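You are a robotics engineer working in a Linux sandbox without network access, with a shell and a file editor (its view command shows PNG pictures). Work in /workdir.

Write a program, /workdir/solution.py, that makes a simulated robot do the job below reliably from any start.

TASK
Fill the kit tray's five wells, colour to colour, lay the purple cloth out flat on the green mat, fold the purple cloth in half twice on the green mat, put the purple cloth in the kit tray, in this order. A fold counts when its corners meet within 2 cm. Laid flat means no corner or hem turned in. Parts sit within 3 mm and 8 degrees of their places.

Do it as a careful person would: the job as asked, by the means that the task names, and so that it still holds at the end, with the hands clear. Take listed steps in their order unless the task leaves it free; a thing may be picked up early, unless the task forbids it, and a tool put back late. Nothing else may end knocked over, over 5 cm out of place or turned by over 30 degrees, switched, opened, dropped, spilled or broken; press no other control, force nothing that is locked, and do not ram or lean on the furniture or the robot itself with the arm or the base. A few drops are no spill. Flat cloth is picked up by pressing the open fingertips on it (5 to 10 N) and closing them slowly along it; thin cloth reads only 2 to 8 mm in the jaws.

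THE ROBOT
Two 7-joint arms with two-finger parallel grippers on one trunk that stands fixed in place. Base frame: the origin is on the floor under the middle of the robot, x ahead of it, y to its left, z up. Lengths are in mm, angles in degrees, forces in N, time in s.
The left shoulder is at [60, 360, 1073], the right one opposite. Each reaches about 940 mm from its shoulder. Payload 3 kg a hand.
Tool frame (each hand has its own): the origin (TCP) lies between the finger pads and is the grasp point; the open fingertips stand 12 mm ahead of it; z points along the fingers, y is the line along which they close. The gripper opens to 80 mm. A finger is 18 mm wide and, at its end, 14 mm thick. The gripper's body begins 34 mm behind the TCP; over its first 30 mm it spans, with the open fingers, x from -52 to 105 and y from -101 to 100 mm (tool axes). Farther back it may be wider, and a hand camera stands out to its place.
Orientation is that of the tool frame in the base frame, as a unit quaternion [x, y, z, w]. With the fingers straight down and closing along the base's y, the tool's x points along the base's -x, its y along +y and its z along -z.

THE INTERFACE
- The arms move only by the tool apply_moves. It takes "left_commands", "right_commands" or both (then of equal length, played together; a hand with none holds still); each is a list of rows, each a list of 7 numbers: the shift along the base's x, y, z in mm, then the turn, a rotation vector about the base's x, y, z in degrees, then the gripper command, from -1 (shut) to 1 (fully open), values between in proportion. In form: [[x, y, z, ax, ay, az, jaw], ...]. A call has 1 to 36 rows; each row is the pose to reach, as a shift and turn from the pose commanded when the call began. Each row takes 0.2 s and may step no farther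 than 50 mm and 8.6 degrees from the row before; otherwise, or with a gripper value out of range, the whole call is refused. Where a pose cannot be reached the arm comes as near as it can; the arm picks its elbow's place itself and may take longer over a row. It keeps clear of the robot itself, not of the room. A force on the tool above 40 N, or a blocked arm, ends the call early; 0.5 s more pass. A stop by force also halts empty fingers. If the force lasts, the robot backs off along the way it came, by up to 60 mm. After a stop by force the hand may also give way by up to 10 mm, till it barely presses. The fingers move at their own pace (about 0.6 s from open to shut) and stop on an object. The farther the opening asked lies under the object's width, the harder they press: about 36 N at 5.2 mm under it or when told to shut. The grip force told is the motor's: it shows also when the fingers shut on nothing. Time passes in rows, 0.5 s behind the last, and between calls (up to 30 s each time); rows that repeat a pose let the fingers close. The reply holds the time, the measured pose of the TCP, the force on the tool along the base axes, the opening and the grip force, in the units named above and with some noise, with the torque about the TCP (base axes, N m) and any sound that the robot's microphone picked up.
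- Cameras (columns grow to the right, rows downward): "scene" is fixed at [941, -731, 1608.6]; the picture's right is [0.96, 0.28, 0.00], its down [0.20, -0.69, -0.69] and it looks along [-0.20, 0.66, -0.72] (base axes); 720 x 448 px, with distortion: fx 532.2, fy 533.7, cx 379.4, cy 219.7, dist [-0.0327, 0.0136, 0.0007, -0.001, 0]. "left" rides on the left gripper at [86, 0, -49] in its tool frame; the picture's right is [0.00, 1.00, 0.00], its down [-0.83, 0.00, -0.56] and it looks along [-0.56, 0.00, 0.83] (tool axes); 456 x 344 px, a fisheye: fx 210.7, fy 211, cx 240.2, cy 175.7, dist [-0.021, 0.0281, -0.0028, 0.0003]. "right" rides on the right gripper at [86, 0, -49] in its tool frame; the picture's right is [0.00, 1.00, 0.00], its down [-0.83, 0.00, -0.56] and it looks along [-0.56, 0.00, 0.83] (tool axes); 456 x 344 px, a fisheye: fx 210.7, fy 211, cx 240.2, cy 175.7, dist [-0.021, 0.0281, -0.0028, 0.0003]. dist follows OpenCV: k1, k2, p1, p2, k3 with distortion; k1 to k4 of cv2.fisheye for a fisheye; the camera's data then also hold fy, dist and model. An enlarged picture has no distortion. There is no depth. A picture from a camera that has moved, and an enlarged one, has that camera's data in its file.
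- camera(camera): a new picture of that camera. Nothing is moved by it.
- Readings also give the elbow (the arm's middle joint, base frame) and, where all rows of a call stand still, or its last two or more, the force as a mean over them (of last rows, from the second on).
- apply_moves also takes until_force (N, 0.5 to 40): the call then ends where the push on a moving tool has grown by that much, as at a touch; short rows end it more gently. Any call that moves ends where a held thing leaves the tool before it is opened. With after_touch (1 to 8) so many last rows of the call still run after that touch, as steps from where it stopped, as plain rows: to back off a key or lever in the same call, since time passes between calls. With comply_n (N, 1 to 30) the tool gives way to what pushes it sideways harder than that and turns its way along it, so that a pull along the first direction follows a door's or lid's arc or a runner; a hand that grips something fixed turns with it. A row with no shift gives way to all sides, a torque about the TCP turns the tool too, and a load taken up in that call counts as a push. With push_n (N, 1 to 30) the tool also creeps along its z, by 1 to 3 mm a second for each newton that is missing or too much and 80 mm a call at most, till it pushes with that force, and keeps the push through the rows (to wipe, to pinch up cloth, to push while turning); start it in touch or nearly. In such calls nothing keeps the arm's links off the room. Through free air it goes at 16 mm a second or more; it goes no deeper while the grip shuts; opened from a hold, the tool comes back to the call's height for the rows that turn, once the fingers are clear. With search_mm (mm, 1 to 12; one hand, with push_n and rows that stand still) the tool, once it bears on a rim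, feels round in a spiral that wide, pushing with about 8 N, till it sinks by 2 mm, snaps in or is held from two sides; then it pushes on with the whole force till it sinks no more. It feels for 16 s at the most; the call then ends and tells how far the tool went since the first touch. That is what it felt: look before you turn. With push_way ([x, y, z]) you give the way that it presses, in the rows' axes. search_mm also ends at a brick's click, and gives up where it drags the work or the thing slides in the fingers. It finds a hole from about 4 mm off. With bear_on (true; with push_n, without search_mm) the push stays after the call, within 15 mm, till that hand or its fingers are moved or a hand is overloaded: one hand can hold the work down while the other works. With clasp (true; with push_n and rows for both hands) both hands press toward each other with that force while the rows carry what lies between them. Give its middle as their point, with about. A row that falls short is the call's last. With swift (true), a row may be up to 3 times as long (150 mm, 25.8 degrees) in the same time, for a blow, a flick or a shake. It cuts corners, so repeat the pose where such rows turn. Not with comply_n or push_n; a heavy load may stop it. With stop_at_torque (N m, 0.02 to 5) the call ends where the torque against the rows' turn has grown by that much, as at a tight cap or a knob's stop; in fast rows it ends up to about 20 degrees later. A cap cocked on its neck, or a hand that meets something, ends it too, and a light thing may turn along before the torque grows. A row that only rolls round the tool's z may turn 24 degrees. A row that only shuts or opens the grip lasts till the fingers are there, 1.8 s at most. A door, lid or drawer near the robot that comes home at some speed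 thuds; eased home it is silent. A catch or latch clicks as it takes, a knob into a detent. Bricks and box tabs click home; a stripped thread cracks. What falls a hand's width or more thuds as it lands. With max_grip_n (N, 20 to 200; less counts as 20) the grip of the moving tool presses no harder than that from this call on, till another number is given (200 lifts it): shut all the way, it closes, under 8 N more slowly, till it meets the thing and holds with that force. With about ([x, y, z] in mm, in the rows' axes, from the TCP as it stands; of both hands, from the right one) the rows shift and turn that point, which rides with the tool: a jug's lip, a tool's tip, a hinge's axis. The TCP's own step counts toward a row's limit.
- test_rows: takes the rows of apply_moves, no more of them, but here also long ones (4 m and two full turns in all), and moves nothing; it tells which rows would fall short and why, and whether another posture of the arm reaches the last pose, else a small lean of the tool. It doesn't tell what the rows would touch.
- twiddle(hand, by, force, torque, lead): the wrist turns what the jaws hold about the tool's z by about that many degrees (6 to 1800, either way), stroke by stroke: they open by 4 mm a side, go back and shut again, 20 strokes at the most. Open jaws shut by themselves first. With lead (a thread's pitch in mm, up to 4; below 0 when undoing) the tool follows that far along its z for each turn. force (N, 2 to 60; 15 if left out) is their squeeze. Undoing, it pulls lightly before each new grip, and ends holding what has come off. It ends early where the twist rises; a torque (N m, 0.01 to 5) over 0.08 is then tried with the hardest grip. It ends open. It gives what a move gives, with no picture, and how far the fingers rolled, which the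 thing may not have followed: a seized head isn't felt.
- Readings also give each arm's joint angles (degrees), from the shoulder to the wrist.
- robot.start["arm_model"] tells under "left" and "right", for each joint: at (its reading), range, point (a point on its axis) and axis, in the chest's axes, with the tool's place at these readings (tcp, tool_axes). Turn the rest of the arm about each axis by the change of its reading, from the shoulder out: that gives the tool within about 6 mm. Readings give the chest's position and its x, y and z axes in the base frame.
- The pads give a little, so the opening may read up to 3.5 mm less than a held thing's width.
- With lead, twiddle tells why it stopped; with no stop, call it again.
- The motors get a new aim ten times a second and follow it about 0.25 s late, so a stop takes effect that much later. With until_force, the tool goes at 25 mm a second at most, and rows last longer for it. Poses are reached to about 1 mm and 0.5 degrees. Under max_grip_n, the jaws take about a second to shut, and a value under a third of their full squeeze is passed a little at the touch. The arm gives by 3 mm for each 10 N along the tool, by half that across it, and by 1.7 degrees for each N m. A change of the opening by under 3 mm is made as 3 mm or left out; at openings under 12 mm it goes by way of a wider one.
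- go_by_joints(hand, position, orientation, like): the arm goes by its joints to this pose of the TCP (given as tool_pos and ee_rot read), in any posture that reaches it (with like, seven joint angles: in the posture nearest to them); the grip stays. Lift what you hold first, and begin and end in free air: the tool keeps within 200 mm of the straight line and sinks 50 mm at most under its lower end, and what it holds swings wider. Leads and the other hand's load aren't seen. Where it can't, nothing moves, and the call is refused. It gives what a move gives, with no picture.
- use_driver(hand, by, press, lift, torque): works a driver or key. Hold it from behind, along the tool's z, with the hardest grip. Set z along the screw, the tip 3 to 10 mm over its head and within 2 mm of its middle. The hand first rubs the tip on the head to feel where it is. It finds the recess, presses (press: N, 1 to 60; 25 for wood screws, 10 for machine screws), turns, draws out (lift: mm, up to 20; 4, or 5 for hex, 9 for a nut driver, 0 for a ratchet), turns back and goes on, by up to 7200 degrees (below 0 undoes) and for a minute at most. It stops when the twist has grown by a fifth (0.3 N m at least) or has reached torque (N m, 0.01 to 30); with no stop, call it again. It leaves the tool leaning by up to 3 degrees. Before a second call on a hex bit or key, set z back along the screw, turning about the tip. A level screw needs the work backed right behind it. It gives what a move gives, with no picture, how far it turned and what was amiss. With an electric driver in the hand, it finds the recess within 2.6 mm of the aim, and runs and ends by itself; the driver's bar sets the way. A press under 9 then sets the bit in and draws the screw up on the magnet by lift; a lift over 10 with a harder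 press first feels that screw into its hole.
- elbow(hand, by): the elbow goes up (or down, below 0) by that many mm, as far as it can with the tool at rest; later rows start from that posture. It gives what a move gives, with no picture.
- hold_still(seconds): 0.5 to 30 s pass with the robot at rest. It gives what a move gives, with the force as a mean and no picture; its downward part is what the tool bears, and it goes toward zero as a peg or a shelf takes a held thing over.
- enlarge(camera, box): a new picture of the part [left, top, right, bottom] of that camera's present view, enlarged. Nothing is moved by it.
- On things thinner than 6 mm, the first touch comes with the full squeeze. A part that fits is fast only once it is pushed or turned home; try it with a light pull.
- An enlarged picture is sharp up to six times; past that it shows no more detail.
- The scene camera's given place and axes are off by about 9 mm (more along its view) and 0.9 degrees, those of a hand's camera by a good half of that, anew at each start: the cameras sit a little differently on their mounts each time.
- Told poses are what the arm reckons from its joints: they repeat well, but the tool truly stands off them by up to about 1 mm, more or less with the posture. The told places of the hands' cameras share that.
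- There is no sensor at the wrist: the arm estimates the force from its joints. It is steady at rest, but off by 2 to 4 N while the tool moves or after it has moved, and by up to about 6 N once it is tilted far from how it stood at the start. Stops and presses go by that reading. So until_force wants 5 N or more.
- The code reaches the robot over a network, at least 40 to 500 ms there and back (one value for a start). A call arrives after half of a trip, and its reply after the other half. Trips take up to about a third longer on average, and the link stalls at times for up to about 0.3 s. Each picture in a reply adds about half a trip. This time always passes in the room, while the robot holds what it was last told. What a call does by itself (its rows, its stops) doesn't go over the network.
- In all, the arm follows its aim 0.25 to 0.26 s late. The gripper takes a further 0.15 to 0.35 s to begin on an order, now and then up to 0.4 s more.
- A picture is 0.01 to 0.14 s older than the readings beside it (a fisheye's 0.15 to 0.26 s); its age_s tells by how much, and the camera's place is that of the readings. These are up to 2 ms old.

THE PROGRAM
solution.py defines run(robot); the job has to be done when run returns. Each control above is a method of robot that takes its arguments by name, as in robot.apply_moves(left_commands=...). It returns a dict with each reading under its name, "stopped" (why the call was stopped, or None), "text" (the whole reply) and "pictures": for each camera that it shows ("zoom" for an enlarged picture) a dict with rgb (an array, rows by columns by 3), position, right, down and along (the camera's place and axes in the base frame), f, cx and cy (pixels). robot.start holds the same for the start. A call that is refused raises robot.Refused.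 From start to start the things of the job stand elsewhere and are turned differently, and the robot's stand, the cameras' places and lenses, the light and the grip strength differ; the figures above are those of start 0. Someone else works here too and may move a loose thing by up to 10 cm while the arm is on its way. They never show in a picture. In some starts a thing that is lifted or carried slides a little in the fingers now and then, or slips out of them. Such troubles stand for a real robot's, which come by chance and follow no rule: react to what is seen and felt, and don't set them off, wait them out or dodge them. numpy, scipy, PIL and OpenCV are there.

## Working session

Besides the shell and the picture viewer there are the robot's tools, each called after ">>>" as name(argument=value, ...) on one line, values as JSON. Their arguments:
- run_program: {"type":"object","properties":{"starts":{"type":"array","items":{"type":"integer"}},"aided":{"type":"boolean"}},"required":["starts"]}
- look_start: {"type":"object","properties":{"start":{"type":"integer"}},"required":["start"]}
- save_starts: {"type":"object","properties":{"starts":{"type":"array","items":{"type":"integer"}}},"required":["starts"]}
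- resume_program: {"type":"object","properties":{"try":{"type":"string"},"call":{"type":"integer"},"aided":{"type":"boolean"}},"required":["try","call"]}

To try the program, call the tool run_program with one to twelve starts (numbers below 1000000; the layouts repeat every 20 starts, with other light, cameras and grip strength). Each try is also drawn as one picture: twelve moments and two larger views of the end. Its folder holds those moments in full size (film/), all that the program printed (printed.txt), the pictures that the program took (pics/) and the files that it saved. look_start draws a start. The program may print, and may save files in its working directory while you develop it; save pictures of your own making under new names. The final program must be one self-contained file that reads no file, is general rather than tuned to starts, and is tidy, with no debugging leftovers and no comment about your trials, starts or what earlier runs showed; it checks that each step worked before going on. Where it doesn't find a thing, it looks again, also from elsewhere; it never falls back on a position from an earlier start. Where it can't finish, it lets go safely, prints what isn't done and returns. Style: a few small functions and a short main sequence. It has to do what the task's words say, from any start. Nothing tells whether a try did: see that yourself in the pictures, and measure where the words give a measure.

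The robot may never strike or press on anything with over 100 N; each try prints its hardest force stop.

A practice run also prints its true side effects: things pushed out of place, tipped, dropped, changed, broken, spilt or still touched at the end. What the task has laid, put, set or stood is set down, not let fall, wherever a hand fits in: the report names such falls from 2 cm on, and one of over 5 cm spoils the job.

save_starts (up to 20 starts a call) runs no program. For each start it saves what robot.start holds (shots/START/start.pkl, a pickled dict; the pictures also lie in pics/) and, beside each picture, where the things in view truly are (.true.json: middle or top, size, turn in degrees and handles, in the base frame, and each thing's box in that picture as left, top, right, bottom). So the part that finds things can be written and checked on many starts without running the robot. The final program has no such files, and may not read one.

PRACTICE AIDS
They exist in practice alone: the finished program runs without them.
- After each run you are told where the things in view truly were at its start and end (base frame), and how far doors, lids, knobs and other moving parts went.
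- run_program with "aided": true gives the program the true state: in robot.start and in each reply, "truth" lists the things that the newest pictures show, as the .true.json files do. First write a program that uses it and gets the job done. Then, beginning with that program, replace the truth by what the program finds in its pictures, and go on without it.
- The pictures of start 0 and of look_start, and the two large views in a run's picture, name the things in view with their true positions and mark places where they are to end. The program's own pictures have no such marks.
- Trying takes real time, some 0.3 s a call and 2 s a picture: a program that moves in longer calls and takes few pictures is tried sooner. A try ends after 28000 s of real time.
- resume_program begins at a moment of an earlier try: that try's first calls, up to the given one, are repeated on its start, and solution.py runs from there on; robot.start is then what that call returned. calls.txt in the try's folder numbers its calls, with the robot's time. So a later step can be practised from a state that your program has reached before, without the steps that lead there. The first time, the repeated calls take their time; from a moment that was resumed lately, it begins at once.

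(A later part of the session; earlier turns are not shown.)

```bash
cd /workdir && cat dev/b_parts.py
```

```text
# ---------------------------------------------------------------- the tray

# A part is a solid of revolution. Its coloured pieces and its dark top are convex lists of (height, radius).
# It is gripped at the height grip with the hand leaning by tilt, and goes in after the parts named in after.
Part = namedtuple("Part", "colour side ring grip tilt after pieces top")
PARTS = [
    Part("green", -14, 20.35, 40, 36, (), [[(0, 17.7), (31, 18.1), (44.5, 18.1), (46, 16.5)]], []),
    Part("orange", 75, 23.25, 46, 40, (), [[(0, 20), (25, 21), (48, 16), (59, 6)]], [(59, 5.6), (88, 2)]),
    Part("blue", 29, 17.3, 65, 36, ("green", "orange"),
         [[(0, 14.7), (28, 15.1), (68, 15.1), (74, 9.3)], [(74, 9.3), (100, 9.3)]], []),
    Part("red", -85, 10.35, 46, 30, (), [[(0, 7.9), (50, 8)]], [(50.5, 7.3), (64, 7.3), (66, 5)]),
    Part("yellow", -53, 13.35, 70, 32, ("green", "red"), [[(0, 10.9), (50, 10.9), (55, 9)]],
         [(55, 8.5), (76, 12), (83, 9)]),
]
FLOOR, RING, WALL = 4.0, 21.0, 26.0  # heights in the tray over the table


class Tray(Frame):
    """Its x runs from the cloth's compartment to the row of wells."""

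    def well(self, part):
        return self.place(95.75, part.side)

    def walls(self):
        return self._replace(size=(256, 208)).border()


def search_tray(view, z, low, high, grain=1.5):
    """Slides and turns the pattern of five coloured rings over that part of the table."""
    grid = np.stack(np.meshgrid(np.arange(low[0], high[0], grain), np.arange(low[1], high[1], grain)), -1)
    r = np.hypot(*np.mgrid[-20:21, -20:21]) * grain
    fits = []
    for part in PARTS:
        ring, beside = abs(r - part.ring) < 1.6, abs(abs(r - part.ring) - 5.5) < 1.0
        found = view.sample(view.mask(part.colour), at_height(grid, z))
        fit = cv2.filter2D(found, -1, np.float32(ring / ring.sum() - beside / beside.sum()))
        fits.append(cv2.dilate(np.maximum(fit, 0), np.ones((2, 2))))
    best = (0.0, None)
    for yaw in np.arange(-180.0, 180.0, 2.0):
        shifts = [np.c_[np.eye(2), -part.side * toward(yaw + 90) / grain] for part in PARTS]
        score = sum(cv2.warpAffine(fit, shift, fit.shape[::-1]) for fit, shift in zip(fits, shifts))
        if score.max() > max(best[0], 1.0):
            row = grid[np.unravel_index(score.argmax(), score.shape)]
            best = (score.max(), Tray(row - 95.75 * toward(yaw), yaw))
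    return best[1]


def ring_centre(view, part, guess, z):
    """The middle of a well's ring near guess, or None where no whole ring shows."""
    rgb, centre = view.colours(), np.array(guess, float)
    chroma = (rgb.max(2) - rgb.min(2)) * cv2.dilate(view.mask(part.colour), np.ones((5, 5)))
    spokes = toward(np.arange(0, 360, 7.5))
    for span in (7.0, 4.0, 3.0):
        radii = part.ring + np.linspace(-span, span, 41)
        weight = view.sample(chroma, at_height(centre + spokes[:, None] * radii[:, None], z))
        weight = np.maximum(weight - 0.5 * weight.max(1, keepdims=True), 0)
        seen = weight.max(1) > 0.015
        if seen.sum() < 30:
            return None
        ridge = centre + spokes[seen] * (weight[seen] @ radii / weight[seen].sum(1))[:, None]
        fit = least_squares(lambda p: dist(ridge, p[:2]) - p[2], [*centre, part.ring], loss="cauchy", f_scale=0.3)
        centre = fit.x[:2]
    return centre if np.sum(abs(fit.fun) < 0.4) > 28 and abs(fit.x[2] / part.ring - 1) < 0.15 else None


def frame_wells(rig, hand, tray):
    return rig.zoom(hand, at_height(tray.place(np.array([60, 60, 130, 130]), np.array([-110, 110] * 2)),
                                    rig.table + RING))


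def find_tray(rig):
    """Looks for the tray from one place after another."""
    for eye in ([720, -160], [680, 40], [740, -380], [560, -160]):
        rig.go("right", rig.eye_pose("right", np.r_[eye, rig.table + 340], rig.radial("right", eye)), rest=1)
        rig.balance("right")
        low, high = np.add(eye, [-200, -260]), np.add(eye, [300, 260])
        view = rig.zoom("right", at_height([low, high], rig.table))
        tray = search_tray(view, rig.table + RING, low, high)
        if tray:
            return tray
    raise Trouble("the kit tray was not found")


def calibrate(rig, hand, tray, poses):
    """Fits the camera's mount, the table's height and the tray's place to views of the rings from those poses."""
    shots = []
    for pose in poses:
        rig.go(hand, pose, rest=1)
        if hand == "left" and not shots:
            rig.balance(hand)
        view, z = frame_wells(rig, hand, tray), rig.table + RING
        near = search_tray(view, z, tray.place(95.75, 0) - 130, tray.place(95.75, 0) + 130)
        rings = [(part, ring_centre(view, part, near.well(part), z)) for part in PARTS] if near else []
        rings = [(part, centre) for part, centre in rings if centre is not None]
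        if len(rings) >= 4:
            shots.append((view.pic, [part for part, _ in rings], view.pixels(at_height([c for _, c in rings], z))))

    def misses(p):
        model = Tray(p[7:9], p[9])
        gaps = [View(pic, p[:6], 1).on_plane(px, p[6] + RING)[:, :2] - [model.well(part) for part in parts]
                for pic, parts, px in shots]
        return np.r_[np.concatenate(gaps).ravel() / 0.3, p[:3] / 4, p[3:6] / 0.5]

    if len(shots) < 3:
        return None
    fit = least_squares(misses, np.r_[np.zeros(6), rig.table, tray.middle, tray.yaw])
    log("calib", hand, fit.x, np.abs(fit.fun[:-6]).max() * .3, len(shots))  #D
    if np.abs(fit.fun[:-6]).max() > 5:
        return None
    rig.mount[hand], rig.table = fit.x[:6], fit.x[6]
    return Tray(fit.x[7:9], fit.x[9])


def measure_tray(rig):
    """Finds the tray and calibrates both hands' cameras on it."""
    for _ in range(3):
        tray = find_tray(rig)
        for hand, other, side in (("left", "right", -1), ("right", "left", 1)):
            rig.park(other)
            row = at_height(tray.place(95.75, 0), rig.table)
            out = rig.radial(hand, row)
            poses = [rig.eye_pose(hand, row + np.r_[-back * toward(out + side * turn), height], out + side * turn, tilt)
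                     for back, height, turn, tilt in ((70, 310, 0, 55), (45, 250, 40, 28), (25, 230, 0, 22),
                                                      (55, 230, -35, 44))]
            tray = calibrate(rig, hand, tray, poses)
            if not tray:
                rig.park(hand)
                break
        else:
            return tray
    raise Trouble("the tray's wells could not be measured")


# ---------------------------------------------------------------- seeing the parts

Stance = namedtuple("Stance", "foot axis")
STANDING, LYING = (20, 20, 0.2, 0.1, 0.1, 0.1), (20, 20, 0.2, 0.1, 0.1, 30)
HELD, SLIPPING = (3, 3, 0.1, 3, 3, 0.1), (3, 3, 10, 3, 3, 0.1)


def skin(profile, stance, count=32):
    """Points on the circles of a profile."""
    side = unit(np.cross(stance.axis, [0.31, 0.57, 0.76]))
    spokes = toward(np.arange(count) * 360 / count) @ [side, np.cross(stance.axis, side)]
    return np.vstack([stance.foot + height * stance.axis + radius * spokes for height, radius in profile])


def whole_profile(part):
    return np.array(sum(part.pieces, []) + part.top, float)


def outside(view, profile, stance, px):
    """By how many pixels px lie outside the outline of a convex piece."""
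    points = view.pixels(skin(profile, stance))
    hull = points[cv2.convexHull(np.float32(points), returnPoints=False)[:, 0]]
    normals = unit((np.roll(hull, -1, 0) - hull) @ [[0, -1], [1, 0]] + 1e-9)
    return (px @ normals.T - (hull * normals).sum(1)).max(1)


def outside_colour(view, part, stance, px):
    gap = np.min([outside(view, piece, stance, px) for piece in part.pieces], axis=0)
    hides = part.top and (view.origin - stance.foot) @ stance.axis > part.top[0][0]
    return np.maximum(gap, -outside(view, part.top, stance, px)) if hides else gap


def part_mask(view, part):
    return cv2.morphologyEx(view.mask("pot" if part.colour == "green" else part.colour), cv2.MORPH_OPEN,
                            np.ones((3, 3)))


def fit_part(view, part, blob, guess, slack):
    """Fits a part's outline to a patch of its colour. slack: how far it may shift (mm) and turn (degrees)."""
    inner = 0.5 if slack in (STANDING, LYING) else 1.0  # the table's glare eats into a patch
    px, slack = rim_of(blob), np.array(slack, float)
    px = px[np.all((px > 1) & (px < view.size - 2), axis=1)]
    px = px[::max(1, len(px) // 200)]
    pivot = guess.foot + part.grip * guess.axis
    grain = (pivot - view.origin) @ view.axes[:, 2] / view.K[0, 0]

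    def stance(p):
        axis = Rotation.from_rotvec(p[3:] * slack[3:], degrees=True).apply(guess.axis)
        return Stance(pivot + p[:3] * slack[:3] - part.grip * axis, axis)

    def misses(p, scale):
        gap = (outside_colour(view, part, stance(p), px) + 0.5) * grain / scale
        return np.r_[np.where(gap > 0, 1, -inner) * np.sqrt(np.log1p(gap ** 2)), p]

    p = np.zeros(6)
    for scale in (4.0, 1.5, max(0.4, grain)):
        p = least_squares(misses, p, args=(scale,), max_nfev=15).x
    return stance(p)


def agreement(view, part, patches, stance):
    """How well one of the patches fills the outline of a part with that stance, from 0 to 1."""
    box = view.pixels(skin(whole_profile(part), stance))
    low, high = np.clip([box.min(0), box.max(0) + 1], 0, view.size).astype(int)
    px = np.mgrid[low[0]:high[0], low[1]:high[1]].reshape(2, -1).T
    px = px[outside_colour(view, part, stance, px) < 0.5]
    shared = [int(patch[px[:, 1], px[:, 0]].sum()) for patch in patches]
    return max([both / (len(px) + int(patch.sum()) - both) for both, patch in zip(shared, patches)], default=0)


def likely_stances(view, part, patches, table):
    """How the part could stand or lie on the table to give one of these patches."""
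    length, radius = np.max(sum(part.pieces, []), axis=0)
    for patch in patches:
        px = np.argwhere(patch)[:, ::-1]
        spots = view.on_plane(px, table + radius)
        if radius < 2 * dist(spots, spots.mean(0)).max() < 4 * length:
            foot = at_height(view.on_plane(px.mean(0), table + 0.6 * length)[0], table)
            yield fit_part(view, part, patch, Stance(foot, UP), STANDING)
            axis = np.linalg.svd(spots - spots.mean(0), full_matrices=False)[2][0]
            for way in (axis, -axis):
                yield fit_part(view, part, patch, Stance(spots.mean(0) - way * length / 2, way), LYING)


def survey(rig, parts):
    """Where the loose parts are: a stance counts once it fits the pictures from two places."""
    seen, guesses, found = {p.colour: [] for p in parts}, {p.colour: [] for p in parts}, {}
    for eye, target in (([790, -110], [610, -160]), ([730, -330], [610, -170]), ([700, 60], [620, -120]),
                        ([600, -200], [770, -160]), ([620, 0], [770, -100]), ([560, -420], [720, -400]),
                        ([700, -560], [720, -380]), ([600, 60], [720, 120])):
        eye, target = np.r_[eye, rig.table + 270], np.r_[target, rig.table]
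        heading = rig.radial("right", eye)
        lean = np.degrees(np.arctan2((target - eye)[:2] @ toward(heading), 270))
        rig.go("right", rig.eye_pose("right", eye, heading, LOOK_DOWN + 0.6 * lean), rest=1)
        view = rig.zoom("right", [around(target + [0, y, 0], 100) for y in (-130, 0, 130)])
        for part in (part for part in parts if part.colour not in found):
            patches = blobs(part_mask(view, part))[:5]
            seen[part.colour].append((view, patches))
            guesses[part.colour] += likely_stances(view, part, patches, rig.table)
            scores = [sorted([0] + [agreement(v, part, ps, guess) for v, ps in seen[part.colour]])[-2:]
                      for guess in guesses[part.colour]]
            best = max(zip(scores, guesses[part.colour]), key=lambda pair: np.prod(pair[0]), default=None)
            if best and best[0][0] > 0.38 and best[0][1] > 0.5:
                found[part.colour] = best[1]
                log("found", part.colour, best[1].foot, best[1].axis, np.array(best[0]))  #D
        if len(found) == len(parts):
            break
    return found


def refit(rig, part, guess, slack):
    """A close look at a part that is thought to have that stance."""
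    view = rig.zoom("right", [around(guess.foot + h * guess.axis, r + 12) for h, r in whole_profile(part)])
    wanted = np.zeros(view.size[::-1], np.uint8)
    cv2.fillConvexPoly(wanted, cv2.convexHull(np.int32(view.pixels(skin(whole_profile(part), guess)))), 1)
    blob = max(blobs(part_mask(view, part)), key=lambda b: np.sum(b & wanted), default=None)
    if blob is None or not np.any(blob & wanted):
        return guess, 0.0
    stance = fit_part(view, part, blob, guess, slack)
    log("refit", part.colour, stance.foot - guess.foot, stance.axis, agreement(view, part, [blob], stance)); sketch(view, part, stance, blob)  #D
    return stance, agreement(view, part, [blob], stance)


# ---------------------------------------------------------------- moving the parts

def home(rig, tray, part):
    return Stance(at_height(tray.well(part), rig.table + FLOOR), UP)


def solid_points(part, stance):
    heights, radii = whole_profile(part).T
    steps = np.linspace(0, heights[-1], 12)
    return skin(list(zip(steps, np.interp(steps, heights, radii))) + [(heights[-1], 0)], stance, 12)


def obstacles(rig, tray, stances, without):
    solids = [solid_points(part, stances[part.colour]) for part in PARTS
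              if part.colour in stances and part is not without]
    return np.vstack(solids + [at_height(tray.walls(), rig.table + WALL)])


def clearance(pose, points):
    """The least gap between the hand at that pose and those points."""
    local = attitude(*pose[3:6]).inv().apply(points - pose[:3])
    local[:, 1] = abs(local[:, 1])
    gap = pose[6] / 2
    boxes = np.array([[[-9, gap, -10], [9, gap + 14, 12]], [[-11, gap, -34], [11, gap + 28, -10]],
                      [[-52, -1, -160], [105, 101, -34]]])
    over = np.maximum(boxes[:, :1] - local, local - boxes[:, 1:])
    return np.min(dist(np.maximum(over, 0), 0) + np.minimum(over.max(-1), 0))


def grips(rig, point, tilt, opening, points):
    """Poses at that point with their clearance from the points, the best first."""
    out = rig.radial("right", point)
    poses = [np.r_[point, out + turn, tilt, CAMERA_AHEAD["right"], opening] for turn in range(-130, 51, 5)]
    poses = [pose for pose in poses if rig.spare_reach("right", pose) > 6]
    gaps = [min(clearance(raised(pose, rise), points) for rise in (0, 15, 30, 50)) for pose in poses]
    return sorted(zip(poses, gaps), key=lambda found: 0.03 * abs(found[0][3] - out) - min(found[1], 12))


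def grip_width(part):
    heights, radii = whole_profile(part).T
    return 2 * np.interp(np.linspace(part.grip - 12, part.grip + 6, 7), heights, radii).max()


def plan_move(rig, tray, stances, part):
    """The poses to take a standing part and to put it in its well, and the clearance where it is taken."""
    points, width = obstacles(rig, tray, stances, part), grip_width(part)
    puts = grips(rig, home(rig, tray, part).foot + part.grip * UP, part.tilt, width + 9, points)
    for take, gap in grips(rig, stances[part.colour].foot + part.grip * UP, part.tilt, width + 16, points)[:12]:
        for put, _ in puts[:5:2]:
            if rig.can_reach("right", raised(take, 100), take, raised(take, 100), raised(put, 60), put):
                return gap, part, take, put
    return -np.inf, part, None, None


def carry_rise(part, take, put, points):
    """The least lift at which the hand and the part pass over everything on the way."""
    for rise in range(40, 130, 10):
        poses = np.linspace(raised(take, rise), np.r_[put[:2], take[2] + rise, put[3:]], 25)[:-5]
        under = [points[dist(points[:, :2], pose[:2]) < part.ring + 10, 2].max(initial=0) for pose in poses]
        if max(under) < take[2] - part.grip + rise - 22 and min(clearance(pose, points) for pose in poses) > 10:
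            break
    return rise


def pick(rig, part, stance, pose):
    """Grips a standing part; tells whether it is in the fingers."""
    if rig.go("right", np.r_[pose[:2] + 35 * toward(pose[3]), rig.table + 150, pose[3:6], 80], rest=1):
        return False
    seen, quality = refit(rig, part, stance, STANDING)
    if quality < 0.3 or dist(seen.foot, stance.foot) > 7:
        return False
    point = at_height(seen.foot, rig.table + part.grip)
    if not (rig.go("right", np.r_[at_height(point, rig.table + 135), pose[3:]], point + 25 * UP, step=35)
            or rig.go("right", point, step=12)):
        rig.jaws(["right"], 0, rows=7, max_grip_n=25)
        if abs(rig.width("right") - grip_width(part)) < 7:
            return True
    rig.jaws(["right"], pose[6])
    rig.go("right", at_height(rig.at("right"), rig.table + 160), step=30)
    return False


def let_go(rig):
    rig.jaws(["right"], rig.width("right") + 9)
    back = rig.at("right") + np.r_[-30 * toward(rig.angles["right"][0]), 50]
    rig.go("right", back, at_height(back, rig.table + 170), step=25)


def insert(rig, tray, part):
    """Sets the held part into its well, by the seen places of its foot and of the ring; tells whether it sat down."""
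    z, well, drop = rig.table + RING, tray.well(part), part.grip
    for _ in range(5):
        rig.go("right", at_height(well - 65 * toward(tray.yaw), z + 25 + drop), rest=1)
        if rig.width("right") < 5:
            return False
        hangs = rig.at("right")[2] - refit(rig, part, Stance(rig.at("right") - drop * UP, UP), SLIPPING)[0].foot[2]
        drop = hangs if abs(hangs - drop) > 5 else drop
        held, quality = refit(rig, part, Stance(rig.at("right") - drop * UP, UP), HELD)
        heading, tilt, _ = rig.angles["right"]
        lean = np.degrees(np.arcsin(held.axis[:2] @ toward(heading)))
        if abs(lean) > 4:
            rig.go("right", np.r_[rig.at("right"), heading, tilt + lean])
            continue
        foot = held.foot - rig.at("right")
        ring = ring_centre(rig.zoom("right", around(at_height(well, z), 40)), part, well, z)
        log("ring", ring, well, "foot", foot, held.axis)  #D
        if quality < 0.5 or ring is None:
            return False
        rig.go("right", at_height(ring, z + 25) - foot, at_height(ring, z + 18) - foot, step=25, rest=1)
        rig.go("right", at_height(ring, rig.table + FLOOR - 6) - foot, step=5, until_force=7)
        depth = z - (rig.at("right") + foot)[2]
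        log("depth", depth)  #D
        if depth > 6:
            let_go(rig)
            return True
        drop += max(0.0, -1 - depth)  # it stands on the rim, which shows how far it hangs from the fingers
        rig.go("right", rig.at("right") + 25 * UP, step=15)
    return False


def put_back(rig, take):
    if rig.width("right") > 5:
        rig.go("right", at_height(rig.at("right"), take[2] + 120), np.r_[raised(take, 120)[:6], 0], raised(take, 25)[:3])
        rig.go("right", raised(take, -5)[:3], step=5, until_force=6)
    let_go(rig)


def fill_wells(rig):
    tray = measure_tray(rig)
    seated = {}
    for _ in range(8):
        todo = [part for part in PARTS if part.colour not in seated]
        if not todo:
            return tray
        stances = {**survey(rig, todo), **seated}
        plans = [(-np.inf, None, None, None)]
        for part in todo:
            if part.colour in stances and stances[part.colour].axis[2] < 0.9:
                raise Trouble(f"{part.colour} lies")
            if part.colour in stances and all(c in seated for c in part.after) and plans[-1][0] < 4:
                plans.append(plan_move(rig, tray, stances, part))
        gap, part, take, put = max(plans, key=lambda plan: plan[0])
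        log("plan", part and part.colour, take, gap, put)  #D
        if part and pick(rig, part, stances[part.colour], take):
            take = rig.pose("right")
            rise = carry_rise(part, take, put, obstacles(rig, tray, stances, part))
            log("rise", rise)  #D
            rig.go("right", raised(take, rise), np.r_[put[:2] - 65 * toward(tray.yaw), take[2] + rise, put[3:6]], step=30)
            if insert(rig, tray, part):
                seated[part.colour] = home(rig, tray, part)
            else:
                put_back(rig, take)
    raise Trouble("the wells are not all filled")
```

```bash
cd /workdir && cat dev/c_cloth.py
```

```text
# ---------------------------------------------------------------- seeing the cloth

CLOTH, MAT = np.array([290.0, 290.0]), np.array([680.0, 700.0])
CREASE = 6.0  # what a fold's round takes off the half length


def look_over(rig, hand, centre, radius):
    """A picture of the table round centre, from straight above or as nearly so as the arm reaches."""
    out = rig.radial(hand, centre)
    pose = rig.eye_pose(hand, at_height(centre, rig.table + max(270, 1.55 * radius)), out, 20)
    pose[:2] += 1.2 * min(0, rig.spare_reach(hand, pose) - 20) * toward(out)
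    rig.go(hand, np.r_[pose, 80], rest=1)
    return rig.zoom(hand, at_height(centre + radius * toward(np.arange(0, 360, 45)), rig.table))


def outline(rig, view, colour):
    """The rim of the largest patch of a colour on the table, a point every 2 mm, and where the picture cuts it."""
    patches = blobs(cv2.morphologyEx(view.mask(colour), cv2.MORPH_CLOSE, np.ones((5, 5))), 1500)
    if not patches:
        return np.zeros((0, 2)), np.zeros(0, bool)
    px = rim_of(patches[0])
    rim = gaussian_filter1d(view.on_plane(px, rig.table + 2)[:, :2], 1.0, axis=0, mode="wrap")
    along = np.cumsum(dist(rim, np.roll(rim, 1, 0)))
    keep = np.searchsorted(along, np.arange(0, min(along[-1], 8000), 2.0))
    return rim[keep], np.any((px[keep] < 1) | (px[keep] > view.size - 2), axis=1)


def spot_cloth(rig):
    """Roughly where the scene camera sees the cloth; the middle of the robot's reach where it does not."""
    rig.park(*HANDS)
    view = rig.overview()
    patches = blobs(view.mask("purple"), 100)
    return view.on_plane(np.argwhere(patches[0]).mean(0)[::-1], rig.table)[0, :2] if patches else np.array([700.0, 0])


def see_cloth(rig, centre, radius):
    """The cloth's whole outline; it is looked for round centre first."""
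    places = [(centre, radius), (centre, 280)] + [(np.array([720.0, y]), 280) for y in (-350, 200, -80)]
    for _ in range(8):
        centre, radius = places.pop(0)
        hand, other = HANDS if centre[1] > -20 else HANDS[::-1]
        rig.park(other)
        view = look_over(rig, hand, centre, radius)
        rim, cut = outline(rig, view, "purple")
        osave(rig, view, "see", centre, radius, lines=[rim] if len(rim) else [])  #D
        if len(rim) and not cut.any():
            return rim
        if len(rim):
            places.insert(0, ((rim.min(0) + rim.max(0)) / 2, min(radius + 60, 300)))
        if not places:
            break
    raise Trouble("the purple cloth was not found")


def fit_frame(rim, guess):
    """The rectangle that most of the rim lies on. A side that does not show is placed by the guessed size."""
    def misses(p, scale):
        gap = np.max(abs(Frame(p[:2], p[2]).local(rim)) - p[3:] / 2, axis=1) / scale
        return np.r_[np.sign(gap) * np.sqrt(np.log1p(gap ** 2)), (p[3:] - guess.size) / 8]

    p = np.r_[guess.middle, guess.yaw, guess.size]
    for scale in (15.0, 5.0, 2.0):
        p = least_squares(misses, p, args=(scale,), max_nfev=30).x
    return Frame(p[:2], p[2], p[3:])


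def see_sheet(rig, bench, expected):
    """The cloth as a rectangle, and its rim as far as it lies on the table."""
    rim = see_cloth(rig, expected.middle, dist(expected.size, 0) / 2 + 35)
    rim = rim[bench.local(rim)[:, 0] > 12]
    if len(rim) < 50:
        raise Trouble("the purple cloth is not on the table")
    middle, size, angle = cv2.minAreaRect(np.float32(rim))
    turns = 2 if np.ptp(expected.size) > 80 else 4  # how often in a full turn it looks the same
    angle += 90 * (np.argmax(size) != np.argmax(expected.size))
    sheet = fit_frame(rim, Frame(middle, expected.yaw + wrap(turns * (angle - expected.yaw)) / turns, expected.size))
    log("sheet", sheet.middle, sheet.yaw, sheet.size, sheet.corners().astype(int).tolist())  #D
    return sheet, rim


def shortfall(bench, rim, points):
    """How far the rim stays from those of the points that lie on the table."""
    return dist(points[:, None], rim).min(1) * (bench.local(points)[:, 0] > 15)


def sharp_corners(rim, leg=22):
    """The rim's corners as (flaw, tip, inward bearing); two straight hems at a right angle have the least flaw."""
    turning = np.sign(cv2.contourArea(np.float32(rim), oriented=True))
    steps = np.arange(len(rim))[:, None], np.arange(1, leg + 1)
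    back, ahead = (rim[(steps[0] + way * steps[1]) % len(rim)] - rim[:, None] for way in (-1, 1))
    back, ahead = (hem[..., 0] + 1j * hem[..., 1] for hem in (back, ahead))
    angle = turning * np.angle(back[:, -1] * ahead[:, -1].conj(), deg=True) % 360
    bend = sum(abs((hem * np.exp(-1j * np.angle(hem[:, -1:]))).imag).max(1) for hem in (back, ahead))
    flaw = bend + abs(angle - 90) / 8
    inward = np.angle(ahead[:, -1], deg=True) + turning * angle / 2
    found = np.flatnonzero((flaw == minimum_filter1d(flaw, leg, mode="wrap")) & (angle < 165))
    return [(flaw[i], rim[i], inward[i]) for i in sorted(found, key=flaw.__getitem__)]


# ---------------------------------------------------------------- holding the cloth by a hem

SKEW = {"left": -35.0, "right": 10.0}  # the hands point inward, so that they fit side by side
HANDS_APART, OVERHANG = 118.0, 24.0
LEVEL_ARM = {"left": [50, 45, -45, 140, 130, 50, -50], "right": [12, 51, 36, 112, -117, 51, 44]}


def hem_pose(hand, tip, heading, dip, opening):
    """One finger over the other, pointing along heading and down by dip, with the lower one's end at tip."""
    turn = attitude(heading, 90 - dip, -90) * Rotation.from_euler("y", -SKEW[hand], degrees=True)
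    heading, upright, roll = turn.as_euler("ZYZ", degrees=True)
    return np.r_[tip - turn.apply([0, opening / 2, 12]), heading, 180 - upright, roll, opening]


def trace(rig, spots, heading, way, **options):
    """Moves each hand's lower fingertip through (ahead of its spot, over the table, dip, opening)."""
    return rig.move({hand: [hem_pose(hand, at_height(spot + ahead * toward(heading), rig.table + height), heading, *rest)
                            for ahead, height, *rest in way] for hand, spot in spots.items()}, **options)


def go_before_edge(rig, bench, spots, opening):
    for hand in HANDS:
        if hand not in spots:
            rig.park(hand)
    for hand, spot in spots.items():
        aside = spot + Frame(0, bench.yaw).place(-60, 80 if hand == "left" else -150)
        rig.swing(hand, hem_pose(hand, at_height(aside, rig.table + 190), bench.yaw, 45, 0), LEVEL_ARM[hand])
    trace(rig, spots, bench.yaw, [(-60, 90, 40, opening)])


def find_bench(rig):
    """Axes from the table's edge, which is felt for, along the mat's right side."""
    rig.park("right")
    for centre in ([680.0, 160], [680.0, -20], [640.0, 340]):
        rim, cut = outline(rig, look_over(rig, "left", np.array(centre), 260), "green")
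        if np.sum(~cut) > 200:
            mat = fit_frame(rim[~cut], Frame(rim.min(0) + MAT / 2, 0.0, MAT))
            corner = mat.corners()[0]
            log("mat", mat, corner)  #D
            if dist(rim[~cut], corner).min() < 15:
                break
    else:
        raise Trouble("the green mat was not found")
    bench = Frame(corner, mat.yaw)
    spots = {"right": bench.place(0, 100)}
    go_before_edge(rig, bench, spots, 0)
    trace(rig, spots, bench.yaw, [(-60, 30, 30, 0)])
    free = not trace(rig, spots, bench.yaw, [(-55, -18, 30, 0)], step=5, until_force=7)
    felt = free and trace(rig, spots, bench.yaw, [(5, -18, 30, 0)], step=3, until_force=6)
    edge = bench.local(rig.at("right") + rig.turn("right").apply([[0, -14, 12], [0, 14, 12]]))[:, 0].max()
    log("edge", edge, bench.place(edge, 0), free, felt)  #D
    trace(rig, spots, bench.yaw, [(-60, -18 if free else 30, 30, 0), (-60, 170, 45, 0)])
    if not felt:
        raise Trouble("the table's edge was not found")
    log_bench(Frame(bench.place(edge, 0), mat.yaw))  #D
    return Frame(bench.place(edge, 0), mat.yaw)


def holding(rig, hands):
    return all(rig.width(hand) > 1.1 for hand in hands)


def scoop(rig, bench, sides):
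    """Grips the hem that hangs over the table's edge, from below. Gives each hand's spot, or None where one missed."""
    spots = {hand: bench.place(-4 - 9 * abs(np.sin(np.radians(SKEW[hand]))), y) for hand, y in sides.items()}
    go_before_edge(rig, bench, spots, 60)
    if not trace(rig, spots, bench.yaw, [(-55, -28, 30, 60), (0, -32, 30, 60)], step=20):
        trace(rig, spots, bench.yaw, [(0, 0, 30, 60)], step=10, rest=1)
        trace(rig, spots, bench.yaw, [(0, 0, 30, 0)], step=5, rest=3, max_grip_n=200)
        for h in spots: hsnap(rig, h, "shut")  #D
        if holding(rig, spots):
            return spots
        trace(rig, spots, bench.yaw, [(0, 0, 30, 30)], step=5, rest=2)
    trace(rig, spots, bench.yaw, [(-60, -10, 30, 30), (-60, 170, 45, 30)], step=20)
    rig.park(*HANDS)
    return None


def set_down(rig, spots, heading, height, dip):
    """Lays the held hem back from the hanging cloth onto the spots, lets go and draws the fingers off it."""
    trace(rig, spots, heading, [(75, height + 78, 80, 0), (30, height + 36, 72, 0), (7, height + 12, dip + 2, 0),
                                (0, height, dip, 0)], step=15, rest=2)
    trace(rig, spots, heading, [(0, height, dip, 18)], step=4, rest=2)
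    back = 42 * toward(dip)
    trace(rig, spots, heading, [(-back[0], height + back[1], dip, 18), (-50, height + 90, dip, 18)], step=12)
    trace(rig, spots, heading, [(-70, 180, dip, 18)])
    rig.park(*HANDS)


# ---------------------------------------------------------------- working the cloth from above

def pressing(force):
    return dict(push_n=force, push_way=[0, 0, -1])


def upright(rig, hand, point, yaw, most_tilt=0):
    """Fingers down at point, closing across yaw; they lean outward only as far as the reach asks."""
    out = rig.radial(hand, point)
    roll = wrap(out - yaw - 0.3 * CAMERA_AHEAD[hand]) + 0.3 * CAMERA_AHEAD[hand]
    tilt = next((t for t in range(0, most_tilt, 2) if rig.spare_reach(hand, np.r_[point, out, t, 0]) > 15), most_tilt)
    return np.r_[point, out, tilt, roll]


def touch_down(rig, hand, pose):
    """Comes down on the cloth at a pose; tells whether the fingers got there."""
    stopped = rig.go(hand, raised(pose, 90), raised(pose, 45))
    return not stopped and rig.go(hand, raised(pose, -6), step=5, until_force=5) and dist(rig.at(hand), pose[:3]) < 25


def shove(rig, sheet, goal):
    """Presses on the cloth near its leading side and slides it, flat as it is, to goal. Gives its likely place."""
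    lead = np.clip(70 * unit(sheet.local(goal.middle) + 1e-6), -abs(sheet.size / 2 - 70), abs(sheet.size / 2 - 70))
    start, end, turn = sheet.place(*lead), goal.place(*lead), goal.yaw - sheet.yaw
    pose = np.r_[start, rig.table + 14, rig.radial("left", start), 0, min(165, 165 + turn), 80]
    down = touch_down(rig, "left", pose)
    if down:
        rig.go("left", np.r_[end, rig.at("left")[2], pose[3:5], pose[5] - turn], step=10, **pressing(8))
    rig.go("left", rig.at("left") + 20 * UP, rig.at("left") + 90 * UP, step=25)
    return goal._replace(size=sheet.size) if down else sheet


def bring(rig, bench, sheet, goal, within):
    """Slides the cloth until its corners are seen that near to those of goal."""
    for _ in range(4):
        if dist(sheet.corners(), goal._replace(size=sheet.size).corners()).max() < within:
            return sheet
        sheet = see_sheet(rig, bench, shove(rig, sheet, goal))[0]._replace(size=sheet.size)
    raise Trouble("the purple cloth would not slide into place")


def iron(rig, tip, outward):
    """Unrolls a corner that should reach to tip: one finger holds the cloth while the other strokes it outward."""
    way = toward(outward)
    roll = 90 if abs(wrap(outward - rig.radial("left", tip))) < 90 else -90
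    heading = rig.radial("left", tip) + wrap(outward - rig.radial("left", tip))
    roll += 360 * (rig.radial("left", tip) - heading + roll < -100)
    if touch_down(rig, "left", np.r_[tip - 67 * way, rig.table + 13, heading, 5, roll, 0]):
        pose = rig.pose("left")
        rows = [pose + np.r_[w / 2 * way, w / 23, 0, 0, 0, w] for w in (12, 20, 28, 36, 43, 50, 50, 50)]
        rig.play({"left": rows}, **pressing(4))
        rig.play({"left": [np.r_[rig.at("left"), heading, 0, roll, 50]] * 10}, **pressing(10))
    rig.go("left", rig.at("left") + 80 * UP, step=25)


def plan_pinch(rig, bench, corners, points, inside, opening):
    """The hand, tip, inward bearing and pose for the first of those corners that can be pinched."""
    for flaw, tip, inward in corners:
        spot = at_height(tip + inside * toward(inward), rig.table + 13)
        for hand, side in (("left", -90), ("right", 90)):
            pose = np.r_[upright(rig, hand, spot, inward + side), opening]
            if (min(bench.local([tip, spot[:2]])[:, 0]) > 14 and rig.spare_reach(hand, pose) > 8
                    and abs(pose[5] - 0.3 * CAMERA_AHEAD[hand]) < 145 and clearance(pose, points) > 8):
                log("corner", flaw, tip, inward, hand, pose)  #D
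                return hand, tip, inward, pose
    raise Trouble("no corner of the purple cloth is in reach")


def pinch_corner(rig, bench, near, points, lead):
    """Pinches the cloth up just inside a corner, at lead if there is one there; tells which hand has it."""
    penalties = [] if lead is None else [(lead, -12)]
    for inside, opening in ((31, 30), (35, 38), (31, 30), (35, 38), (40, 46), (35, 38), (45, 60)):
        rim = see_cloth(rig, near, 230)
        near = rim.mean(0)
        corners = sorted(sharp_corners(rim), key=lambda c: c[0] + sum(p for at, p in penalties if dist(at, c[1]) < 60))
        hand, tip, inward, pose = plan_pinch(rig, bench, corners, points, inside, opening)
        penalties.append((tip, 3))
        rig.park(HANDS[hand == "left"])
        rig.go(hand, raised(pose, 130), rest=1)
        view = rig.zoom(hand, around(at_height(tip, rig.table), 70))
        rim = outline(rig, view, "purple")[0]
        osave(rig, view, "corner", tip, 80, marks=[tip], lines=[rim] if len(rim) else [])  #D
        if not len(rim) or dist(rim, tip).min() > 15:
            continue
        for _, seen, way in sharp_corners(rim):
            if dist(seen, tip) < 15 and abs(wrap(way - inward)) < 20:
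                pose[:2], pose[5] = seen + inside * toward(way), pose[5] - wrap(way - inward)
                log("refined", seen, way)  #D
                break
        if touch_down(rig, hand, pose):
            pose = rig.pose(hand)
            widths = np.r_[np.linspace(opening, 0, opening // 4 + 1), 0, 0, 0]
            rig.play({hand: [np.r_[pose[:6], w] for w in widths]}, max_grip_n=200, **pressing(7))
        rig.go(hand, rig.at(hand) + np.r_[25 * toward(inward), 100], step=30)
        if rig.opening[hand] == 0 and holding(rig, [hand]):
            return hand
    raise Trouble("the purple cloth could not be pinched up")


# Ways to drag the hanging cloth over the table's edge: bench x, bench y, height, bearing of the pull.
DRAGS = {"left": [(-80, 210, 430, 0), (-90, 210, 200, 0), (-60, 210, 21, 0), (40, 210, 21, 0), (280, 210, 21, 0)],
         "right": [(-80, -110, 440, 0), (-100, 90, 210, 0), (-90, 190, 90, 0), (-60, 280, 26, 0), (40, 280, 26, 0),
                   (90, 275, 28, -15), (160, 205, 26, -40), (220, 130, 24, -48)]}


def take_corner(rig, bench, near):
    """Slides a flat corner of the cloth out over the table's edge; tells whether the left hand got hold of it."""
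    goal = Frame(bench.place(70 - OVERHANG, 210), bench.yaw, np.array([140.0, 140.0]))
    for _ in range(5):
        rim = see_cloth(rig, near, 230)
        corners = [c for c in sharp_corners(rim) if c[0] < 6.5 and bench.local(c[1])[0] > -20]
        log("corners", [(round(c[0], 1), c[1].astype(int).tolist(), int(c[2])) for c in corners])  #D
        if not corners:
            break
        _, tip, inward = min(corners, key=lambda c: c[0] + abs(wrap(c[2] + 45 - goal.yaw)) / 20)
        patch = Frame(tip + 99 * toward(inward), goal.yaw + wrap(inward + 45 - goal.yaw), goal.size)
        near = goal.place(100, -60)
        if dist(patch.corners(), goal.corners()).max() > 120:
            shove(rig, patch, goal._replace(middle=goal.place(65, 0)))
            continue
        shove(rig, patch, goal)
        snap(rig, "edge", [560, 260], 80, 20)  #D
        spots = scoop(rig, bench, {"left": bench.local(goal.corners()[3])[1] - 19})
        if spots:
            trace(rig, spots, bench.yaw, [(-2, 30, 50, 0), (-9, 70, 72, 0), (-19, 130, 84, 0)], step=25)
            return True
    return False


def spread(rig, bench, hand, side):
    """Lifts the cloth by the held corner and draws it low over the table's edge, which opens it out."""
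    x, y = bench.local(rig.at(hand))
    steps = [(x + 15, y, 260, None), (min(x, 150), y, 440, 0)] + DRAGS[hand]
    way = [upright(rig, hand, at_height(bench.place(x, y), rig.table + z), bench.yaw + side + pull, 46) if pull is not None
           else at_height(bench.place(x, y), rig.table + z) for x, y, z, pull in steps]
    low = next(k for k, step in enumerate(steps) if step[2] < 50)
    stopped = rig.go(hand, *way[:2], step=30)
    if not stopped and holding(rig, [hand]):
        if hand == "left": snap(rig, "hang", [500, 230], 120, 440)  #D
        stopped = rig.go(hand, *way[2:low + 1], step=30, rest=3) or rig.go(hand, *way[low + 1:], step=13)
    log("spread", stopped, rig.width(hand))  #D
    rig.jaws([hand], 20)
    rig.go(hand, rig.at(hand) + 30 * UP, step=15)
    rig.park(hand)


def spread_by_hem(rig, bench, sheet):
    sheet, spots = take_hem(rig, bench, sheet)
    trace(rig, spots, bench.yaw, [(-2, 30, 50, 0), (-9, 70, 72, 0), (-19, 130, 84, 0), (-34, 300, 86, 0)], step=25, rest=2)
    snap(rig, "hang", [500, 230], 150, 300)  #D
    trace(rig, spots, bench.yaw, [(-55, 200, 86, 0), (-55, 14, 86, 0)], step=25, rest=2)
    log("drag", trace(rig, spots, bench.yaw, [(185, 14, 86, 0)], step=13))
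    trace(rig, spots, bench.yaw, [(185, 14, 86, 24)], step=4, rest=2)
    trace(rig, spots, bench.yaw, [(185, 50, 86, 24), (150, 180, 80, 24)], step=15)
    rig.park(*HANDS)


# ---------------------------------------------------------------- the cloth's steps

def unevenness(bench, sheet, rim):
    """How far the cloth's hems, and each of its corners, fall short of its rectangle."""
    border, corners = sheet.border(), sheet.corners()
    curls = shortfall(bench, rim, corners)
    for flaw, tip, _ in sharp_corners(rim):
        curls[(dist(corners, tip) < 18) & (flaw < 6.5)] = 0
    hems = shortfall(bench, rim, border[dist(border[:, None], corners).min(1) > 75]).max()
    log("flat?", hems, shortfall(bench, rim, corners), curls, cv2.contourArea(np.float32(rim)) / CLOTH.prod()); truth()  #D
    return max(hems, np.max(CLOTH - sheet.size) - 4), curls


def lay_flat(rig, bench, points):
    """Ends with the cloth seen lying open and square on the mat."""
    goal = Frame(bench.place(185, 200), bench.yaw, CLOTH)
    hand = pinch_corner(rig, bench, spot_cloth(rig), points, None)
    spread(rig, bench, hand, 90 if hand == "right" else -90)
    near, n = bench.place(120, 200), 0
    for _ in range(12):
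        sheet, rim = see_sheet(rig, bench, goal._replace(middle=near))
        hems, curls = unevenness(bench, sheet, rim)
        if bench.local(sheet.corners())[:, 0].min() < 15:
            near = shove(rig, sheet, goal).middle
        elif hems > 20 or curls.max() > 7:
            n += 1
            if n > 2: break
            if VARIANT == 1:
                spread_by_hem(rig, bench, sheet)
            elif take_corner(rig, bench, sheet.middle):
                spread(rig, bench, "left", 90)
            near = bench.place(120, 200)
        elif bench.local(sheet.corners())[:, 0].min() < 22 or dist(sheet.corners(), goal.corners()).max() > 30:
            near = shove(rig, sheet, goal).middle
        else:
            return sheet
    raise Trouble("the purple cloth does not lie flat")


def take_hem(rig, bench, sheet):
    """Slides the cloth's near hem out over the table's edge and grips it with a hand at each corner."""
    goal = Frame(bench.place(sheet.size[0] / 2 - OVERHANG, 130 + sheet.size[1] / 4), bench.yaw)
    inset = min(19.0, (sheet.size[1] - HANDS_APART) / 2)
    for _ in range(3):
        sheet = bring(rig, bench, sheet, goal._replace(middle=goal.place(55, 0)), 45)
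        sheet = bring(rig, bench, sheet, goal, 5)
        right, left = bench.local(sheet.corners()[[0, 3]])[:, 1]
        spots = scoop(rig, bench, {"left": left - inset, "right": right + inset})
        if spots:
            return sheet, spots
        sheet = see_sheet(rig, bench, sheet)[0]._replace(size=sheet.size)
    raise Trouble("the purple cloth's hem could not be gripped")


def laid_corner(rig, hand, guess, outward):
    """The corner of the cloth's laid half near guess, as the holding hand's camera sees it."""
    view = rig.zoom(hand, around(at_height(guess, rig.table), 60))
    rim, cut = outline(rig, view, "purple")
    osave(rig, view, "laid", guess, 80, marks=[guess], lines=[rim] if len(rim) else [])  #D
    rim = rim[~cut & (dist(rim, guess) < 55)]
    if not len(rim):
        return None
    reach = rim @ toward(outward)
    return rim[reach > reach.max() - 2].mean(0)


def fold(rig, bench, sheet):
    """Lifts the near hem, lays the far half down nearer and then the held half back on it. Gives the folded cloth."""
    sheet, spots = take_hem(rig, bench, sheet)
    trace(rig, spots, bench.yaw, [(-2, 30, 50, 0), (-9, 70, 72, 0), (-19, 130, 84, 0), (-34, 300, 86, 0)], step=25, rest=2)
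    trace(rig, spots, bench.yaw, [(-34, 220, 86, 0), (75, 195, 85, 0), (200, 195, 80, 0), (200, 145, 80, 0)], step=20, rest=2)
    held = dict(zip(("right", "left"), sheet.corners()[[0, 3]]))
    shifts = {}
    for hand, spot in spots.items():
        guess = held[hand] + 90 * toward(bench.yaw)
        corner = laid_corner(rig, hand, guess, bench.yaw + (135 if hand == "left" else -135))
        shifts[hand] = Frame(held[hand], bench.yaw).local(guess if corner is None else corner)
        log("laid", hand, corner, held[hand], spot, shifts[hand])  #D
    across = np.mean([shift[1] for shift in shifts.values()])
    spots = {hand: Frame(spot, bench.yaw).place(shifts[hand][0] + 2, across) for hand, spot in spots.items()}
    log("kept", holding(rig, spots))  #D
    set_down(rig, spots, bench.yaw, 23, 62)
    size = np.array([sheet.size[0] / 2 - CREASE, sheet.size[1]])
    folded, rim = see_sheet(rig, bench, Frame(np.mean(list(spots.values()), 0) + 50 * toward(bench.yaw), bench.yaw, size))
    excess, gaps = np.ptp(folded.local(rim), axis=0) - size, shortfall(bench, rim, folded.corners())
    log("folded", folded.size - size, excess, gaps, shortfall(bench, rim, folded.border()).max()); truth()  #D
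    if np.any(abs(excess - 10) > [14, 20]) or gaps.max() > 20:
        raise Trouble("the corners of the purple cloth's fold do not meet")
    return folded


def stow(rig, bench, tray, packet):
    """Carries the folded cloth by the side where its hems meet and lays it in the tray's compartment."""
    packet, spots = take_hem(rig, bench, packet)
    trace(rig, spots, bench.yaw, [(-2, 30, 50, 0), (0, 70, 72, 0), (5, 130, 84, 0), (25, 220, 86, 0)], step=25, rest=2)
    goal = Frame(tray.place(-31, 0), wrap(4 * tray.yaw) / 4, packet.size)
    spots = {hand: goal.place(*packet.local(spot) + [10, 0]) for hand, spot in spots.items()}
    trace(rig, spots, goal.yaw, [(75, 220, 86, 0), (105, 165, 82, 0)], step=25, rest=2)
    trace(rig, spots, goal.yaw, [(102, 130, 80, 0)], step=12)
    set_down(rig, spots, goal.yaw, 27, 64)
    rim = see_sheet(rig, bench, goal)[1]
    log("stowed", tray.local(rim).min(0), tray.local(rim).max(0)); truth()  #D
    if np.any(abs(tray.local(rim) - [-31, 0]) > [105, 112]) or np.any(np.ptp(goal.local(rim), axis=0) > goal.size + 40):
        raise Trouble("the purple cloth does not lie folded in the tray")


def pack_cloth(rig, tray):
    """Lays the cloth flat, folds it twice and stows it; where a step goes wrong, it starts afresh."""
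    bench = find_bench(rig)
    points = obstacles(rig, tray, {part.colour: home(rig, tray, part) for part in PARTS}, None)
    for retries in (2, 1, 0):
        try:
            strip = fold(rig, bench, lay_flat(rig, bench, points))
            packet = fold(rig, bench, Frame(strip.middle, strip.yaw - 90, strip.size[::-1]))
            return stow(rig, bench, tray, packet)
        except Trouble as e:
            log("TROUBLE", e)  #D
            raise  #D
            if not retries:
                raise
```

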